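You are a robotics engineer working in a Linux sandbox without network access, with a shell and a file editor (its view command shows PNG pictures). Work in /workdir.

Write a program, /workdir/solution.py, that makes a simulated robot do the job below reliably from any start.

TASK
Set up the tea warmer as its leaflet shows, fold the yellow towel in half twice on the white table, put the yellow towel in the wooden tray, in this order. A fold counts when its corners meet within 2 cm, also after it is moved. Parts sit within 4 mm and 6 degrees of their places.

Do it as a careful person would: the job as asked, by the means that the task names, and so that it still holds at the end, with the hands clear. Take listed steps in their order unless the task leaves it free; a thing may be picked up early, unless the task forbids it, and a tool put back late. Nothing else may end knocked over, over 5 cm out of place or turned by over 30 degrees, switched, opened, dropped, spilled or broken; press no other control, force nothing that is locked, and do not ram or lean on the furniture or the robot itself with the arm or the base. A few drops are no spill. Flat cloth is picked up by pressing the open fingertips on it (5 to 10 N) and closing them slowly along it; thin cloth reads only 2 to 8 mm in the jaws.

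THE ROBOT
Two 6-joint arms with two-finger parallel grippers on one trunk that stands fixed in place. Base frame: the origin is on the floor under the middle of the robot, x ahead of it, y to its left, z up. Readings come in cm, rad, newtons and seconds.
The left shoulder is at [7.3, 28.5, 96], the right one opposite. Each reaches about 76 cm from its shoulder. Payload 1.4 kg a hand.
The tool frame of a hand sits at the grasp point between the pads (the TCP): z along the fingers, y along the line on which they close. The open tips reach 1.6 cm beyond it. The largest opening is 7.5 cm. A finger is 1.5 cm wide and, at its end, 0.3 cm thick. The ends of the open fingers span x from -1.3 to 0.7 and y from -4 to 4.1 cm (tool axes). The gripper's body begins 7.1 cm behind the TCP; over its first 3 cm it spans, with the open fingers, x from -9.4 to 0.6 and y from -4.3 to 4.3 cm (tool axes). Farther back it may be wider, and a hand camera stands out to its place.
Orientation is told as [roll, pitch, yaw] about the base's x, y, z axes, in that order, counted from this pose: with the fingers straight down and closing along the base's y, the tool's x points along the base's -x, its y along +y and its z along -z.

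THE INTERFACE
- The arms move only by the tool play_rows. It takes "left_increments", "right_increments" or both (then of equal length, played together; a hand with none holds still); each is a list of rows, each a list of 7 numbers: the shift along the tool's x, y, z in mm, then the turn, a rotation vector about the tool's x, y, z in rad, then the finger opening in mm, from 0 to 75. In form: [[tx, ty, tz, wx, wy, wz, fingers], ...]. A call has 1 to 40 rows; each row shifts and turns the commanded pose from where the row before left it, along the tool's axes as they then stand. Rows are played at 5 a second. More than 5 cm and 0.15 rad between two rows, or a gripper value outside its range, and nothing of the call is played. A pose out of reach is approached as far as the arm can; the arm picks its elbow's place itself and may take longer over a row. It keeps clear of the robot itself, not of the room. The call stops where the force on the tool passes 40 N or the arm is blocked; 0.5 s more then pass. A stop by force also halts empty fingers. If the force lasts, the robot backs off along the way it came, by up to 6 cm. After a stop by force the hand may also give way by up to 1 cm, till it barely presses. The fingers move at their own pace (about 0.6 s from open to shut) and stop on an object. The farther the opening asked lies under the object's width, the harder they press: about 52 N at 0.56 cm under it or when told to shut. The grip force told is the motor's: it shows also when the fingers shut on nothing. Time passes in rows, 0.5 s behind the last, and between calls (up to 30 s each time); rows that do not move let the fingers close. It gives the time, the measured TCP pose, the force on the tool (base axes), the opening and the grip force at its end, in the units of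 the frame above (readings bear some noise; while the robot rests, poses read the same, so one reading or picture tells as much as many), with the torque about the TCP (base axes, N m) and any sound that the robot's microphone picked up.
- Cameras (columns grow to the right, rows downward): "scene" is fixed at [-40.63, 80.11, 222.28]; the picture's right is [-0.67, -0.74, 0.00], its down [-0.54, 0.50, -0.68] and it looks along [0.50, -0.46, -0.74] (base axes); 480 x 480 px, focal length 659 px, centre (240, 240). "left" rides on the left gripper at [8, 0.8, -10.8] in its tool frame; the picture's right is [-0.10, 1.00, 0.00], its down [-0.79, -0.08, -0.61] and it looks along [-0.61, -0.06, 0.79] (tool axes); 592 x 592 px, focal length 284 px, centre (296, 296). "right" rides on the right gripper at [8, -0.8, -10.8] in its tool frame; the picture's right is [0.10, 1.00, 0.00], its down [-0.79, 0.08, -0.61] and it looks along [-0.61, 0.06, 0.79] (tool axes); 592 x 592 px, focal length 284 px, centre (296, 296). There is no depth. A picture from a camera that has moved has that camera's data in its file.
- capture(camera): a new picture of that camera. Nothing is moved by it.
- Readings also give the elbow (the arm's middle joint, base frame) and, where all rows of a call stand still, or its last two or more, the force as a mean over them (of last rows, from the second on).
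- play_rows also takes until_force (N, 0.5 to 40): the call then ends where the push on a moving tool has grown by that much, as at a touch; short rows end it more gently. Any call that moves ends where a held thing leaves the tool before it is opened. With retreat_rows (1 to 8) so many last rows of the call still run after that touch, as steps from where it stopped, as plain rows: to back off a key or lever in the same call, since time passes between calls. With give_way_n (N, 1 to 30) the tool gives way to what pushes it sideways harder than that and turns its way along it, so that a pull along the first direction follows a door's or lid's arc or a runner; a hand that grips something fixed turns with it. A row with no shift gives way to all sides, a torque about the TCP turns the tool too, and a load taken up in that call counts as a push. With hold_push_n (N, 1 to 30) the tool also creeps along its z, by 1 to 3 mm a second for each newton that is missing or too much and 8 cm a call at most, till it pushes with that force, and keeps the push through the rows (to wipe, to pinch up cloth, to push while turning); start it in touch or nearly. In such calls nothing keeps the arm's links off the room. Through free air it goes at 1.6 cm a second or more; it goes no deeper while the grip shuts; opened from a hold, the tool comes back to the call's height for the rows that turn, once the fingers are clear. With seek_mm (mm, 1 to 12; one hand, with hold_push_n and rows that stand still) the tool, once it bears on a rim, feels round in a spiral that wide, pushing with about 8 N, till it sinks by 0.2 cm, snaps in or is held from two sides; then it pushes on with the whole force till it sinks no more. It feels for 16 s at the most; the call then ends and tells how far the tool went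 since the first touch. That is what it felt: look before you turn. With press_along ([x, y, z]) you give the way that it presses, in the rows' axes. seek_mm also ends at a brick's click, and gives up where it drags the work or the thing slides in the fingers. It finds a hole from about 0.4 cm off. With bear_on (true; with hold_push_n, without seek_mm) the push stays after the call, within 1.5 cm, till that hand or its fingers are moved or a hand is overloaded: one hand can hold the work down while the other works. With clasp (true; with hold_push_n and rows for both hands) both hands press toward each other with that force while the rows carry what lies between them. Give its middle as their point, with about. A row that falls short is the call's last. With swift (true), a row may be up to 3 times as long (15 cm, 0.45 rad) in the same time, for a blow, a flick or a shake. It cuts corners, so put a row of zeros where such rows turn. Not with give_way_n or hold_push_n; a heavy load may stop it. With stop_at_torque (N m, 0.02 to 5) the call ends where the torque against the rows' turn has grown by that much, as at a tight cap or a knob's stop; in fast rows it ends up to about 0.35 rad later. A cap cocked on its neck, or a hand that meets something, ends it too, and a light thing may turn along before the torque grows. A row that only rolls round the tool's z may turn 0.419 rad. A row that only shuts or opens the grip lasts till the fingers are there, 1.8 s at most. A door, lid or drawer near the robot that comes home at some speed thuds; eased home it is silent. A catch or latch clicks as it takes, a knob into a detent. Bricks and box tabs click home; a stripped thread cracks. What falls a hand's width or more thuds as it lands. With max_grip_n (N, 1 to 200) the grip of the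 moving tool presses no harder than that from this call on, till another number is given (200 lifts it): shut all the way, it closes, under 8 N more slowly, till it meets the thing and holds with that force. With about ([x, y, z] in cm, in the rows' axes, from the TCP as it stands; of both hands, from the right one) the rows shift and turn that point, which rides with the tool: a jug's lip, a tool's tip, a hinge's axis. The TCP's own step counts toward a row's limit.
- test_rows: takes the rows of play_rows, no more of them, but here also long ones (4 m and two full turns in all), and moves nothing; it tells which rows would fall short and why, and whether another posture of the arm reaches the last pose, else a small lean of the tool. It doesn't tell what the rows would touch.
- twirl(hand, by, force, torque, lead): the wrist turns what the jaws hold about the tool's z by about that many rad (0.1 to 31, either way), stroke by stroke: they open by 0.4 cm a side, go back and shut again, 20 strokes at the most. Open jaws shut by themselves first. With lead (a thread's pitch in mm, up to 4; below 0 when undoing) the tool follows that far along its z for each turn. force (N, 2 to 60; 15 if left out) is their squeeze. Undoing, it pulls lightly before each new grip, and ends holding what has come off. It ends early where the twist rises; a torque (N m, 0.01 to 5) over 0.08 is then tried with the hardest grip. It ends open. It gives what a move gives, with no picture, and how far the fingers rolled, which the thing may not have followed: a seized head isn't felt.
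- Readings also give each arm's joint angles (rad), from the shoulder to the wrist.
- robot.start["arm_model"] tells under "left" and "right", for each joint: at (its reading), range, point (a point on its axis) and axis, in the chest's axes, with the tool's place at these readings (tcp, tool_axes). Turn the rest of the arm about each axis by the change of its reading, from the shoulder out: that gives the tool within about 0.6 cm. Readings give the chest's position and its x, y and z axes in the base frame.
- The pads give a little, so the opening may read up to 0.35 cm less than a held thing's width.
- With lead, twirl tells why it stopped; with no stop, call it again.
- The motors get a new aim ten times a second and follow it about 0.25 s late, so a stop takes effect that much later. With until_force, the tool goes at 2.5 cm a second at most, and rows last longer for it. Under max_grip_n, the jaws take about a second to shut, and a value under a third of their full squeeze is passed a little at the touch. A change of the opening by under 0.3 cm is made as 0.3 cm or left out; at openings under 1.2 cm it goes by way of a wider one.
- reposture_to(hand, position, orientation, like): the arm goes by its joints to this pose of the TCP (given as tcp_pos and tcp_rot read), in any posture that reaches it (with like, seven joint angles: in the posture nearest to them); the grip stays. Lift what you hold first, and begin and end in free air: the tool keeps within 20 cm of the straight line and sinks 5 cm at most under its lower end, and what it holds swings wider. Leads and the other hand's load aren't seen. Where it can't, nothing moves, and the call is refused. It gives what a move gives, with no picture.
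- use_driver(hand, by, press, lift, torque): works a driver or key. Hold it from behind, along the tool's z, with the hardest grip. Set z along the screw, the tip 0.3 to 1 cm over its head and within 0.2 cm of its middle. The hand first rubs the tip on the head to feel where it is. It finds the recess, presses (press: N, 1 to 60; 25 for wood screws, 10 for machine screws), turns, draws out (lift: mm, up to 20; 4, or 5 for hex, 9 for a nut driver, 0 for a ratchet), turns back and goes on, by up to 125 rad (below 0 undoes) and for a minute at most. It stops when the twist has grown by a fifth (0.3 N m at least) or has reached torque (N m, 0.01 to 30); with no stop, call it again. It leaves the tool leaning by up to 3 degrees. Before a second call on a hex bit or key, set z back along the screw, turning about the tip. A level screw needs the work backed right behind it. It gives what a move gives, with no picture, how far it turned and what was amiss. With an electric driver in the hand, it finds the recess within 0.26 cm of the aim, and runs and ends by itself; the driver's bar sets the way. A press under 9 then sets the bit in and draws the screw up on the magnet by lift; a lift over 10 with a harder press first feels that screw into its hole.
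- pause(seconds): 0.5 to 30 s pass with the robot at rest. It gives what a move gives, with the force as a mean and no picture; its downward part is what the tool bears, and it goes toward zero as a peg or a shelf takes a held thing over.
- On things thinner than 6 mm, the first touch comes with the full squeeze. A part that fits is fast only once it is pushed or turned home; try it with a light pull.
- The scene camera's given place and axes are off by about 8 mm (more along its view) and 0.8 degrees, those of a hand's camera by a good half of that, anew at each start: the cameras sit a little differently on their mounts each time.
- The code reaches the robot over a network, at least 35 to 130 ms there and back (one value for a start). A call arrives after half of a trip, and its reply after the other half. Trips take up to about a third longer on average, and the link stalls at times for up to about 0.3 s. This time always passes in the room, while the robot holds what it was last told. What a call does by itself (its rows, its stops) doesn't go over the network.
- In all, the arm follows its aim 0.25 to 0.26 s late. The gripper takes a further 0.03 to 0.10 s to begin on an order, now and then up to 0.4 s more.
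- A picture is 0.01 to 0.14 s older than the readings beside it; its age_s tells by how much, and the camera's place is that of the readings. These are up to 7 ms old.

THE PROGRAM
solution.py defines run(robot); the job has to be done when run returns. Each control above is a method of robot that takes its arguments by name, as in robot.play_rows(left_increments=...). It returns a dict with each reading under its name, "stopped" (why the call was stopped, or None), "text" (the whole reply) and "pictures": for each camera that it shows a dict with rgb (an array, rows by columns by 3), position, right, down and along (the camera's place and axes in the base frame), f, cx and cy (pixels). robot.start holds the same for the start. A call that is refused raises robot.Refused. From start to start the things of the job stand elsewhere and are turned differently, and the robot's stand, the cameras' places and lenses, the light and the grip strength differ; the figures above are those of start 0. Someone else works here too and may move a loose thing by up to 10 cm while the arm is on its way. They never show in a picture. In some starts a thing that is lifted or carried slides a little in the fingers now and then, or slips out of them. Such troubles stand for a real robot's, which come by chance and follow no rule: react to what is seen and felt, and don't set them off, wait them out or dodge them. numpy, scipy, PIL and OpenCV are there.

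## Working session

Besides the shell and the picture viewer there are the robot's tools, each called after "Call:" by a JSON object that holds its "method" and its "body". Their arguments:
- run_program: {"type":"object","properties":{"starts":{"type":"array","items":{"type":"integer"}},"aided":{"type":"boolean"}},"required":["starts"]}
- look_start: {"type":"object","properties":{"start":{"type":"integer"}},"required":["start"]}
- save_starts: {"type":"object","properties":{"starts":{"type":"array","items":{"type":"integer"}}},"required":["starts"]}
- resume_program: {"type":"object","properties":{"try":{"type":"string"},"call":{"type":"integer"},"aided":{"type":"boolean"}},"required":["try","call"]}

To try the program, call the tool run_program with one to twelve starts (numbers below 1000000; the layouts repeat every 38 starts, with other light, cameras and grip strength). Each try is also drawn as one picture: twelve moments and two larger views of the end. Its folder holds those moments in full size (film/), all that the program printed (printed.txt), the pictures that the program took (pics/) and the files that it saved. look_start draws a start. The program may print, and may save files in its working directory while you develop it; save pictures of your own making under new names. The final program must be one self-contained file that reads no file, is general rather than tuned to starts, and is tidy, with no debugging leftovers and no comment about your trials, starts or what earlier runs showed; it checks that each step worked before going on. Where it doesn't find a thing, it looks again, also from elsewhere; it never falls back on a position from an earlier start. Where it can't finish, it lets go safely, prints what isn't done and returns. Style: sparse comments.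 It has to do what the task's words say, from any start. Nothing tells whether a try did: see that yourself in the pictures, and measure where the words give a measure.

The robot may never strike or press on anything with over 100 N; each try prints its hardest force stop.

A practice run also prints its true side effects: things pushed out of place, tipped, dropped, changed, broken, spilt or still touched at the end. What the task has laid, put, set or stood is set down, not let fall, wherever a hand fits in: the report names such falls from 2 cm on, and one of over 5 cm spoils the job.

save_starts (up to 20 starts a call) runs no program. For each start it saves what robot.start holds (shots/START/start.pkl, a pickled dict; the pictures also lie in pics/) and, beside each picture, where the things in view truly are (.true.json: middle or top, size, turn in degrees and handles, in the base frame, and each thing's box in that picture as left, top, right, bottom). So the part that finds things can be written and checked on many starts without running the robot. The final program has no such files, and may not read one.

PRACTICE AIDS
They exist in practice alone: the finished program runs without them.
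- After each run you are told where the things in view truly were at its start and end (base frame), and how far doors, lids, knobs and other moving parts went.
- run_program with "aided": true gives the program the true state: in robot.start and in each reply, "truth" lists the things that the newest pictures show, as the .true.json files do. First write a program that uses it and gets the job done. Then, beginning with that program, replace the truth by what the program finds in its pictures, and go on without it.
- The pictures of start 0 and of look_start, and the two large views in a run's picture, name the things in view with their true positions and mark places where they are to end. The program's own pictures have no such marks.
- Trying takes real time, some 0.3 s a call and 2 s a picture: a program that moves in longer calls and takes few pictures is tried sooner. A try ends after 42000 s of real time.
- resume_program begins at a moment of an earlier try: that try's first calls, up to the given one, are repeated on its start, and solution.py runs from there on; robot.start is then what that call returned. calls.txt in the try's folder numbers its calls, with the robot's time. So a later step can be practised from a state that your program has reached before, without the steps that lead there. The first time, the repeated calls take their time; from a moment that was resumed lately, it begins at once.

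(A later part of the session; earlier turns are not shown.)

```bash
cd /workdir && cat src/a_core.py src/e_tea.py
```

```text
"""Sets up the tea warmer, folds the towel twice and lays it in the tray. Lengths are in cm."""
from collections import namedtuple
from itertools import product

import cv2
import numpy as np
from scipy import ndimage
from scipy.interpolate import CubicSpline
from scipy.spatial import ConvexHull, cKDTree
from scipy.spatial.transform import Rotation as Rot

TABLE = 74.0  # the world frame is tied to the table top; the hand cameras find how far off the arms read it
UP = np.array([0.0, 0.0, 1.0])
DOWNWARD = np.diag([-1.0, 1.0, -1.0])
norm = np.linalg.norm


class Failed(Exception):
    pass


class Slipped(Exception):
    pass


class Moved(Exception):
    pass


# ---------------------------------------------------------------- poses

def pose(p, R=np.eye(3)):
    T = np.eye(4)
    T[:3, :3], T[:3, 3] = R, p
    return T


def turn(v):
    return Rot.from_rotvec(v).as_matrix()


def turn_of(R):
    return Rot.from_matrix(R).as_rotvec()


def apply(T, X):
    return np.asarray(X, float) @ T[:3, :3].T + T[:3, 3]


def inv(T):
    return pose(-T[:3, :3].T @ T[:3, 3], T[:3, :3].T)


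def nudged(T, e):
    """T shifted by e[:3] and turned about its own origin by e[3:], in base axes."""
    return pose(T[:3, 3] + e[:3], turn(e[3:]) @ T[:3, :3])


def shifted(T, d):
    return pose(T[:3, 3] + d, T[:3, :3])


def gap(A, B):
    """The nudge that takes A to B."""
    return np.r_[B[:3, 3] - A[:3, 3], turn_of(B[:3, :3] @ A[:3, :3].T)]


def raised(T, dz):
    return shifted(T, UP * dz)


def between(A, B, step=2.5):
    g = gap(A, B)
    n = int(max(norm(g[:3]) / step, norm(g[3:]) / 0.2)) + 1
    return [nudged(A, g * (i + 1) / n) for i in range(n)]


def aim(p, yaw=0.0, lean=0.0, roll=0.0):
    """Tool pose in degrees; lean tips the fingers away from the hand's camera."""
    return pose(p, Rot.from_euler('xyz', [roll, -lean, yaw], degrees=True).as_matrix() @ DOWNWARD)


def yaw_of(T):
    return np.degrees(np.arctan2(T[1, 0], T[0, 0]))


def hand_yaw(T):
    return np.degrees(np.arctan2(-T[0, 1], T[1, 1]))


def tilt_of(T):
    return np.degrees(np.arccos(min(1.0, T[2, 2])))


def wrap(angle, period=360.0):
    return (angle + period / 2) % period - period / 2


def heading(yaw):
    return np.array([np.cos(np.radians(yaw)), np.sin(np.radians(yaw)), 0.0])


def unit(v):
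    return v / np.maximum(norm(v, axis=-1, keepdims=True), 1e-9)


# ---------------------------------------------------------------- arms

class Arm:
    """Kinematics of one arm, and a linear model of how far the tool lies from its reading."""

    MASSES = (1.0, 0.8, 0.4, 0.75)
    # Spread of: tool offset, joint offsets, joint sag per N m, base height, and what is left over at a posture.
    SPREAD = np.r_[[0.25] * 3, np.radians([1.5, 1.5, 3.0]), np.radians([1.0, 1.5, 1.5, 1.5, 1.5, 3.0]),
                   np.radians([0.01, 0.2, 0.3, 0.7, 1.5, 1.5]), 0.7, [0.1] * 3, np.radians([0.3] * 3)]

    def __init__(self, start, side):
        model = start['arm_model'][side]
        self.side = side
        self.sign = 1.0 if side == 'left' else -1.0
        self.joints = [j for j, (low, high) in enumerate(model['range']) if high > low]
        chest = pose(start['chest position'], np.array(start['chest axes']).T)
        self.at = np.array(model['at'])[self.joints]
        self.low, self.high = np.array(model['range'])[self.joints].T
        self.axes = unit(np.array(model['axis'])[self.joints]) @ chest[:3, :3].T
        self.points = apply(chest, np.array(model['point'])[self.joints])
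        self.tool = chest @ pose(model['tcp'], turn(turn_of(np.array(model['tool_axes']).T)))
        self.opening, self.held, self.thing = 7.5, None, None
        self.load, self.load_at = 0.0, np.zeros(3)
        self.errors = np.zeros(len(self.SPREAD))
        self.mount = self.white = None
        self.read(start)

    def read(self, reply):
        side = self.side
        self.q = np.array(reply[side + '_joint angles'])[self.joints]
        self.reading = pose(reply[side + '_tcp_pos'], Rot.from_euler('xyz', reply[side + '_tcp_rot']).as_matrix() @ DOWNWARD)
        self.force = np.array(reply[side + '_force'])
        self.width = reply[side + '_width']
        self.error_terms = self.sensitivity(self.q)

    @property
    def pose(self):
        return nudged(self.reading, self.error_terms @ self.errors)

    def persistence(self, q):
        """The share of the leftover error at the present posture that also holds at q."""
        return np.exp(-norm(q - self.q) / 0.5 - 0.02)

    def commands(self, poses):
        """The readings at which the tool truly has these poses."""
        postures = self.inverse([nudged(T, -self.error_terms @ self.errors) for T in poses])[0]
        return [nudged(T, -self.sensitivity(q) @ np.r_[self.errors[:-6], self.errors[-6:] * self.persistence(q)])
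                for T, q in zip(poses, postures)]

    def room(self, poses):
        return self.inverse([nudged(T, -self.error_terms @ self.errors) for T in poses])[1]

    def body_room(self, poses):
        """How far the camera and the hand's corners stay from the robot's own platform and shoulders."""
        marks = [(8, 0.8 * self.sign, -10.8), (0.6, 5, -8), (0.6, -5, -8)]
        X = abs(np.array([apply(nudged(T, -self.error_terms @ self.errors), marks) for T in poses]))
        platform = norm(np.maximum(X - [14.8, 44, 82.8], 0), axis=2)
        shoulder = norm(X[..., :2] - [6, 30], axis=2) - 4.4
        return (np.minimum(platform, shoulder) - [4.3, 2.7, 2.7]).min(1)

    def bearing(self, p):
        x, y = p[:2] - self.points[0, :2]
        return np.degrees(np.arctan2(y, x))

    def within_reach(self, poses, pivot=np.zeros(3)):
        """The poses, leant outward or inward as far as the arm needs."""
        poses = list(poses)
        for _ in range(10):
            leans = np.where(self.body_room(poses) < 0.3, -0.06, 0.08 * (self.room(poses) < 0.04))
            if not leans.any():
                break
            axes = [heading(self.bearing(T[:3, 3]) * (lean > 0) - 90) * lean for T, lean in zip(poses, leans)]
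            poses = [nudged(T @ pose(pivot), np.r_[0, 0, 0, axis]) @ pose(-pivot) for T, axis in zip(poses, axes)]
        return poses

    def forward(self, q):
        n = len(q)
        R, t = np.tile(np.eye(3), (n, 1, 1)), np.zeros((n, 3))
        axes, points = np.zeros((n, 6, 3)), np.zeros((n, 6, 3))
        for j, (a, p) in enumerate(zip(self.axes, self.points)):
            axes[:, j], points[:, j] = R @ a, R @ p + t
            R = R @ turn(np.outer(q[:, j] - self.at[j], a))
            t = points[:, j] - R @ p
        tcp = R @ self.tool[:3, 3] + t
        jacobian = np.concatenate([np.cross(axes, tcp[:, None] - points), axes], 2).transpose(0, 2, 1)
        return tcp, R @ self.tool[:3, :3], jacobian, axes, points

    def inverse(self, poses):
        """Joint angles for the poses, and the room (rad) left to the limits; negative when out of reach."""
        T = np.array(poses)
        offset = T[:, :2, 3] - self.points[0, :2]
        q = np.tile([0.0, 0.5, 1.4, 0.9, 1.57, 0.0], (len(T), 1))
        q[:, 0] = np.arctan2(offset[:, 1], offset[:, 0]) * self.axes[0, 2]
        weight = np.repeat([0.1, 1.0], 3)
        for _ in range(22):
            tcp, R, J = self.forward(q)[:3]
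            e = np.c_[T[:, :3, 3] - tcp, turn_of(T[:, :3, :3] @ R.transpose(0, 2, 1))] * weight
            J = J * weight[:, None]
            Jt = J.transpose(0, 2, 1)
            step = np.linalg.solve(Jt @ J + 0.003 * np.eye(6), Jt @ e[..., None])[..., 0]
            step /= np.maximum(1.0, abs(step).max(1, keepdims=True) / 0.4)
            q = np.clip(q + step, self.low - [0, 0, -0.1, 0.5, 0, 1.2], self.high + [0, 0, 0, 0.5, 0, 1.2])
        room = np.minimum(q - self.low - [0, 0, 0.2, 0, 0.3, 0], self.high - q - [0, 0, 0, 0, 0.3, 0]).min(1)
        return q, np.where(norm(e, axis=1) < 0.01, room, -1.0)

    def sensitivity(self, q):
        """Nudge of the true tool pose per unit of each error term."""
        tcp, R, J, axes, points = (v[0] for v in self.forward(q[None]))
        weights = zip(self.MASSES + (self.load,), (*points[2:5], points[5] + 4 * R[:, 2], tcp + R @ self.load_at), (2, 3, 4, 6, 6))
        torque = sum(m * 0.098 * (axes * np.cross(UP, x - points)).sum(1) * (np.arange(6) < k) for m, x, k in weights)
        return np.c_[np.kron(np.eye(2), R), J, J * torque, np.eye(6)[:, 2], np.eye(6)]


def rows_between(start, stops, openings, counts):
    rows = []
    for stop, opening, n in zip(stops, openings, counts):
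        R, step = start[:3, :3], gap(start, stop) / n
        for _ in range(n):
            rows.append([*map(float, R.T @ step[:3] * 10), *map(float, R.T @ step[3:]), float(opening * 10)])
            R = turn(step[3:]) @ R
        start = stop
    return rows


# ---------------------------------------------------------------- the tea warmer

# In the leaflet's order: what a part goes on and how high over that; the gripped width, the fingertips' height on the
# part and their distance from its axis; spare opening, grip force and the hand's best lean.
Step = namedtuple('Step', 'base seat width tip back spare force lean')
STEPS = {
    'tealight': Step('warmer', 0.6, 3.8, 0.65, 0.0, 1.4, 14, 15),
    'grate': Step('warmer', 4.2, 4.64, 0.25, 0.0, 1.2, 35, 15),
    'teapot': Step('warmer', 5.38, 1.2, 5.5, 6.1, 2.0, 200, 28),
    'ginger': Step('teapot', 0.5, 2.14, 0.8, 0.0, 1.4, 10, 18),
    'infuser': Step('teapot', 3.0, 6.4, 5.25, 0.0, 1.1, 20, 15),
    'ball': Step('infuser', 0.15, 3.2, 1.05, 0.0, 1.3, 7, 18),
    'lid': Step('infuser', 5.2, 2.24, 2.5, 0.0, 1.6, 25, 15),
}
CONTENTS = ('ginger', 'ball')
SEARCH_POSES = [(36, -36, 99, 0, 15), (28, -42, 97, -10, 5), (30, -22, 96, 15, 8), (44, -46, 96, -20, 25),
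                (27, -58, 96, -25, 5), (44, -22, 96, 20, 25), (24, -28, 95, 0, 0), (28, -6, 95, 30, 8),
                (42, -60, 94, -35, 25), (42, -6, 94, 35, 25)]
FINGERTIP = np.array([0.65, 0.0, 1.57])
FREE_YAWS = np.arange(-90.0, 91, 10)
QUARTERS = np.array([-90.0, 0, 90])


def grip_pose(origin, step, yaw, lean):
    tip = origin + UP * step.tip - heading(yaw) * (step.back + max(0.15, 0.65 * (1 - lean / 35)))
    return aim(tip - aim(0, yaw, lean)[:3, :3] @ FINGERTIP, yaw, lean)


def upright(p, yaw):
    return pose(p, turn(UP * np.radians(yaw)))


class TeaWarmer:
    def __init__(self, worker):
        self.worker, self.world, self.things, self.arm = worker, worker.world, worker.things, worker.right
        self.warmer = self.things['warmer']
        self.loose = [self.things[name] for name in ('teapot', 'warmer', 'grate', 'lid', 'tealight', 'ball', 'infuser', 'ginger')]
        self.placed, self.riders = [], {}

    # -- finding

    def missing(self):
        return [thing for thing in self.loose if thing.pose is None]

    def search(self, view, thing, needed):
        far = 72 if self.warmer.pose is None else min(72, self.warmer.pose[0, 3] + 13)
        found = self.world.find(view, self.arm, thing, (18, -78), (far, 14), TABLE + 0.3 * (thing.name == 'ball'), needed)
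        if found and thing is self.warmer:
            for rider, T in self.riders.items():
                self.world.put(rider, thing.pose @ T, ON_TABLE)
            self.riders = {}
        return found

    def look(self, *watched):
        """Takes a picture; loose parts that are no longer where they were are searched for anew."""
        view = self.worker.look(self.arm, *watched)
        for thing in self.loose:
            former = thing.pose
            doubtful = thing in view.lost and thing.holder is None and (thing in watched or view.sizes[thing] > 40)
            if doubtful and thing is self.warmer:
                if any(view.met.get(rider, 0) > 0.65 for rider in self.placed):
                    continue
                base = upright(former[:3, 3], wrap(yaw_of(former) + 45, 90) - 45)
                self.riders = {rider: inv(base) @ rider.pose for rider in self.placed if rider.pose is not None}
                for rider in self.riders:
                    rider.pose = None
            urgent = former is None or thing in (*watched, self.warmer)
            if (doubtful or former is None) and not self.search(view, thing, 0.42 if urgent else 0.7) and not urgent:
                thing.pose = former
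            if doubtful:
                log('   LOST', thing.name, former[:2, 3], None if thing.pose is None else thing.pose[:2, 3])
        ball, dish = self.things['ball'], self.things['dish']
        if ball.pose is not None and ball.holder is None and (dish.pose is None or norm((ball.pose - dish.pose)[:2, 3]) < 2):
            dish.pose = pose(np.r_[ball.pose[:2, 3], TABLE])
        return view

    def survey(self, least=0):
        for count, (x, y, z, yaw, lean) in enumerate(SEARCH_POSES * 2):
            if count >= least and not self.missing():
                return
            self.worker.travel(self.arm, aim((x, y, z - 4 * (count >= len(SEARCH_POSES))), yaw, lean))
            self.look()
        if self.missing():
            raise Failed('cannot find the ' + ', '.join(thing.name for thing in self.missing()))

    def study(self, thing, yaws):
        """Close views that settle how a part is turned."""
        for yaw in yaws:
            self.survey()
            self.worker.travel(self.arm, self.worker.viewpoint(self.arm, thing.pose[:3, 3] + 5 * UP, 22 if thing is self.warmer else 26, yaw))
            view = self.look(thing)
            if thing.pose is not None:
                others = [T for T in self.world.turns(view, self.arm, thing) if abs(wrap(yaw_of(T) - yaw_of(thing.pose), thing.symmetry)) > 3]
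                if others:
                    self.world.best_of(view, self.arm, thing, others, keep=True)
                log('   study', thing.name, round(yaw_of(thing.pose), 1), [round(yaw_of(T), 1) for T in others])

    # -- planning

    def goal(self, thing):
        """The part's seat, as near to the warmer's axis as its play there allows."""
        step = STEPS[thing.name]
        base = self.things[step.base].pose[:3, 3]
        return base + np.clip(self.warmer.pose[:3, 3] - base, -0.1, 0.1) * [1, 1, 0] + UP * step.seat

    def offset(self, thing):
        """From its place: x, y, z, turn and tilt."""
        turned = wrap(yaw_of(thing.place) - yaw_of(self.warmer.pose), 90) if thing.symmetry else 0.0
        return np.r_[thing.place[:3, 3] - self.goal(thing), turned, tilt_of(thing.place)]

    def merits(self, thing, at, yaws, lean, spare, skip):
        """How good each yaw of the hand is for holding the part there; negative where it would touch or not reach."""
        arm, step = self.arm, STEPS[thing.name]
        poses = [grip_pose(at, step, yaw, lean) for yaw in yaws]
        room = np.minimum(arm.room(poses), arm.room([raised(T, 5) for T in poses]) + 0.03)
        clear = np.min([self.world.clearance([raised(T, h) for T in poses], step.width + spare, skip) for h in (0, 2, 4)], axis=0)
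        return (1 + np.minimum(clear, 1.5) + 8 * np.minimum(clear - 0.5, 0) + 4 * np.minimum(room, 0.2) - 20 * (room < 0.03)
                - abs(yaws - arm.bearing(at) / 2) / 150 - abs(lean - step.lean) / 60 + 3 * np.minimum(arm.body_room(poses) - 1, 0))

    def grips(self, thing):
        """Merit, yaw and lean of the ways to pick the part, best first."""
        step, own = STEPS[thing.name], yaw_of(thing.pose)
        yaws = {'grate': wrap(own + 45, 90) + QUARTERS, 'teapot': wrap(np.array([own + 180]))}.get(thing.name, FREE_YAWS)
        leans = range(20, 41, 5) if step.back else range(-10, 46, 5)
        return sorted(((merit, yaw, lean) for lean in leans for yaw, merit in
                       zip(yaws, self.merits(thing, thing.pose[:3, 3], yaws, lean, step.spare, [thing]))), reverse=True)

    def access(self, pot, yaw):
        """The merit of picking the worst placed of the remaining parts once the pot stands on the warmer."""
        actual, pot.pose = pot.pose, upright(self.goal(pot), yaw)
        near = [thing for thing in self.loose if thing not in (pot, self.warmer) and norm((thing.pose - pot.pose)[:2, 3]) < 18]
        merit = min([self.grips(thing)[0][0] for thing in near] + [2.5])
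        pot.pose = actual
        return merit

    def plan(self, thing):
        """Chooses the hand's yaw for picking, its yaw for placing and its lean."""
        step, base_yaw, own_yaw = STEPS[thing.name], yaw_of(self.warmer.pose), yaw_of(thing.pose)
        at = self.goal(thing) + UP * 4 * (thing.name in CONTENTS)
        plans, known, access = [], {}, {}
        for merit, yaw, lean in self.grips(thing)[:50]:
            yaws = wrap(yaw + base_yaw - own_yaw, 90) + QUARTERS if thing.symmetry else FREE_YAWS
            if (lean, round(yaws[0])) not in known:
                known[lean, round(yaws[0])] = self.merits(thing, at, yaws, lean, 0.6, [thing, self.warmer, *self.placed])
            total = np.minimum(merit, known[lean, round(yaws[0])])
            total += (total > 0) * (merit + known[lean, round(yaws[0])] - abs(yaws - yaw) / 300)
            for i in np.flatnonzero(total > 0) if step.back else ():
                if i not in access:
                    access[i] = self.access(thing, yaws[i] + 180)
                total[i] += 3 * max(access[i], 0) + 0.4 * (yaws[i] > 0)
            plans.append((total.max(), yaw, yaws[total.argmax()], lean))
        for merit, yaw, place_yaw, lean in sorted(plans, reverse=True):
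            log('   plan', thing.name, round(merit, 2), np.array([yaw, place_yaw, lean]), access or '')
            if merit > 0 and self.worker.reaches(self.arm, grip_pose(thing.pose[:3, 3], step, yaw, lean)):
                return yaw, place_yaw, lean
        raise Failed('no room to grip the ' + thing.name)

    # -- handling

    def pick(self, thing, yaw, lean):
        """Grips and lifts the part; false if it has moved away or was missed."""
        worker, arm, step = self.worker, self.arm, STEPS[thing.name]
        planned = thing.pose
        arm.opening = min(7.5, step.width + step.spare)

        def target(height):
            turned = wrap(yaw_of(thing.pose) - yaw_of(planned)) if thing.symmetry else 0
            return raised(grip_pose(thing.pose[:3, 3], step, yaw + turned, lean), height)

        worker.travel(arm, arm.within_reach([target(6)])[0])
        for height in (2.5, 0.9, 0.0, None):
            self.look(thing)
            if self.missing() or norm((thing.pose - planned)[:3, 3]) > 1.0 or height is None and arm.pose[2, 3] > target(0.6)[2, 3]:
                worker.lift(arm, 4)
                return False
            if height is not None:
                worker.move(arm, target(height), 1.0)
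            if not height:
                worker.settle(arm, target(0), 0.25)
        log('   at grip', gap(arm.pose, target(0))[:3])
        worker.jaws(arm, 0, 0, 0, max_grip_n=step.force)
        log('   gripped', arm.width)
        if abs(arm.width - step.width + 0.1) > 0.45:
            worker.jaws(arm, min(7.5, step.width + step.spare))
            worker.lift(arm, 4)
            return False
        arm.held, arm.thing = arm.width, thing
        self.world.put(thing, thing.pose, (0.03, 0.1, 0.03, 0.005, 0.005, 0.005), arm)
        thing.pose = shifted(thing.pose, [0, -apply(thing.pose, (step.back, 0, step.tip))[1], 0])
        self.look(thing)
        arm.load, arm.load_at = 0.35 * (thing.name == 'teapot'), apply(thing.pose, 4 * UP)
        up = arm.within_reach([raised(arm.pose, 2.0)])[0]
        for _ in range(3 if arm.load else 1):
            worker.move(arm, up, 0.6)
        return True

    def hand_for(self, thing, yaw, height):
        """The tool pose that holds the part level, that high over its place."""
        place, tool = thing.place, self.arm.pose
        level = turn(np.cross(place[:3, 2], UP)) if thing.name not in CONTENTS else np.eye(3)
        swing = yaw - hand_yaw(tool)
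        if thing.symmetry:
            swing += wrap(yaw_of(self.warmer.pose) - yaw_of(place) - swing, 90)
        R = turn(UP * np.radians(swing)) @ level @ tool[:3, :3]
        return pose(self.goal(thing) + UP * height - R @ thing.pose[:3, 3], R)

    def watch(self, thing):
        """Looks at the held part and at what it goes on."""
        self.look(thing, self.things[STEPS[thing.name].base])
        if self.warmer.pose is None:
            raise Moved
        return self.offset(thing)

    def align(self, thing, yaw, height):
        self.worker.move(self.arm, self.hand_for(thing, yaw, height + 0.7), 1.0)
        for _ in range(5):
            offset = self.watch(thing)
            log('   hover', offset)
            fine = 0.25 if thing.name in CONTENTS else 0.1
            if norm(offset[:2]) < fine and abs(offset[3]) < 0.8 and offset[2] < height + 0.25:
                return
            self.worker.settle(self.arm, self.hand_for(thing, yaw, height), 0.8 * fine, 0.25, 3)

    def put_down(self, thing, yaw):
        worker, arm, step = self.worker, self.arm, STEPS[thing.name]
        entry = max(0.0, self.things[step.base].height - step.seat)
        opening = min(7.5, step.width + 0.6)
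        self.look(thing)
        self.survey()
        worker.travel(arm, arm.within_reach([self.hand_for(thing, yaw, entry + 2)])[0])
        self.watch(thing)
        for _ in range(4):
            hover = 0.8 if thing.name == 'tealight' else entry + 0.4
            self.align(thing, yaw, hover)
            heights = np.arange(0, 7, 0.1)
            seated = self.hand_for(thing, yaw, 0)
            room = self.world.clearance([raised(seated, h) for h in heights], opening, [thing], fingers=FINGER[::3])
            drop = max(heights[room < (0.25 if thing.name in CONTENTS else 0.08)] + 0.1, default=0.0)
            for height in np.linspace(drop or -0.1, hover, int((hover - drop) / 2) + 2)[-2::-1]:
                stopped = worker.move(arm, self.hand_for(thing, yaw, height), 0.3, until_force=7)
                if stopped:
                    break
            offset = self.watch(thing)
            if (drop + 0.4 if drop else 0.2) < offset[2] < drop + 1.0:
                worker.move(arm, self.hand_for(thing, yaw, drop + 0.15 if drop else -0.15), 0.2, until_force=7)
                offset = self.watch(thing)
            log('   down', offset, 'drop', drop, stopped)
            if offset[2] < drop + (0.6 if drop else 0.22) and (drop or norm(offset[:2]) < 0.22):
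                break
        rest = upright(np.r_[thing.place[:2, 3], self.goal(thing)[2]], yaw_of(thing.place))
        worker.jaws(arm, opening, opening)
        arm.load = 0.0
        self.world.put(thing, rest, (0.2, 0.2, 0.2, 0.03, 0.03, 0.02))
        if thing.name in CONTENTS:
            worker.jaws(arm, opening, 1.5)
            thing.pose = None
        self.loose.remove(thing)
        self.placed.append(thing)
        worker.lift(arm, max(entry - drop, 0) + 4, 1.0)

    def deliver(self, thing, yaw):
        for _ in range(3):
            try:
                return self.put_down(thing, yaw)
            except Moved:
                log('! warmer moved')
        raise Failed('cannot keep track of the warmer')

    def sits(self, thing):
        for yaw in (None, 0, -30):
            if yaw is not None:
                self.survey()
                self.worker.travel(self.arm, self.worker.viewpoint(self.arm, thing.pose[:3, 3] + UP * thing.height, 18, yaw))
            if self.look(thing).met.get(thing, 0) > 0.55 and not self.missing():
                offset = self.offset(thing)
                log('   PLACED', thing.name, offset)
                across = 0.28 if thing.name == 'teapot' else 0.5  # the other parts are centred by their seats
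                return norm(offset[:2]) < across and abs(offset[2]) < 0.35 and abs(offset[3]) < 4 and offset[4] < 4.5
            log('! unseen', thing.name)
        thing.pose = None
        return False

    def place(self, thing):
        for _ in range(6):
            self.survey()
            if thing.name == 'teapot':
                self.study(thing, (0,))
                self.survey()
            yaw, place_yaw, lean = self.plan(thing)
            try:
                if not self.pick(thing, yaw, lean):
                    continue
                self.deliver(thing, place_yaw)
            except Slipped:
                log('   SLIPPED', thing.name)
                self.arm.held, self.arm.thing, self.arm.load, thing.pose, thing.holder = None, None, 0.0, None, None
                self.worker.lift(self.arm, 6)
                continue
            if thing.name in CONTENTS:
                if self.sits(self.things[STEPS[thing.name].base]):
                    return
                raise Failed('the %s has shifted' % STEPS[thing.name].base)
            if self.sits(thing):
                return
            log('! not seated', thing.name)
            self.placed.remove(thing)
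            self.loose.append(thing)
        raise Failed('the %s is not in its place' % thing.name)

    def set_up(self):
        self.survey(3)
        self.study(self.warmer, (-30, 30))
        for name in STEPS:
            log('== step', name)
            self.place(self.things[name])
            log_truth(self.worker.robot, self.worker)
```

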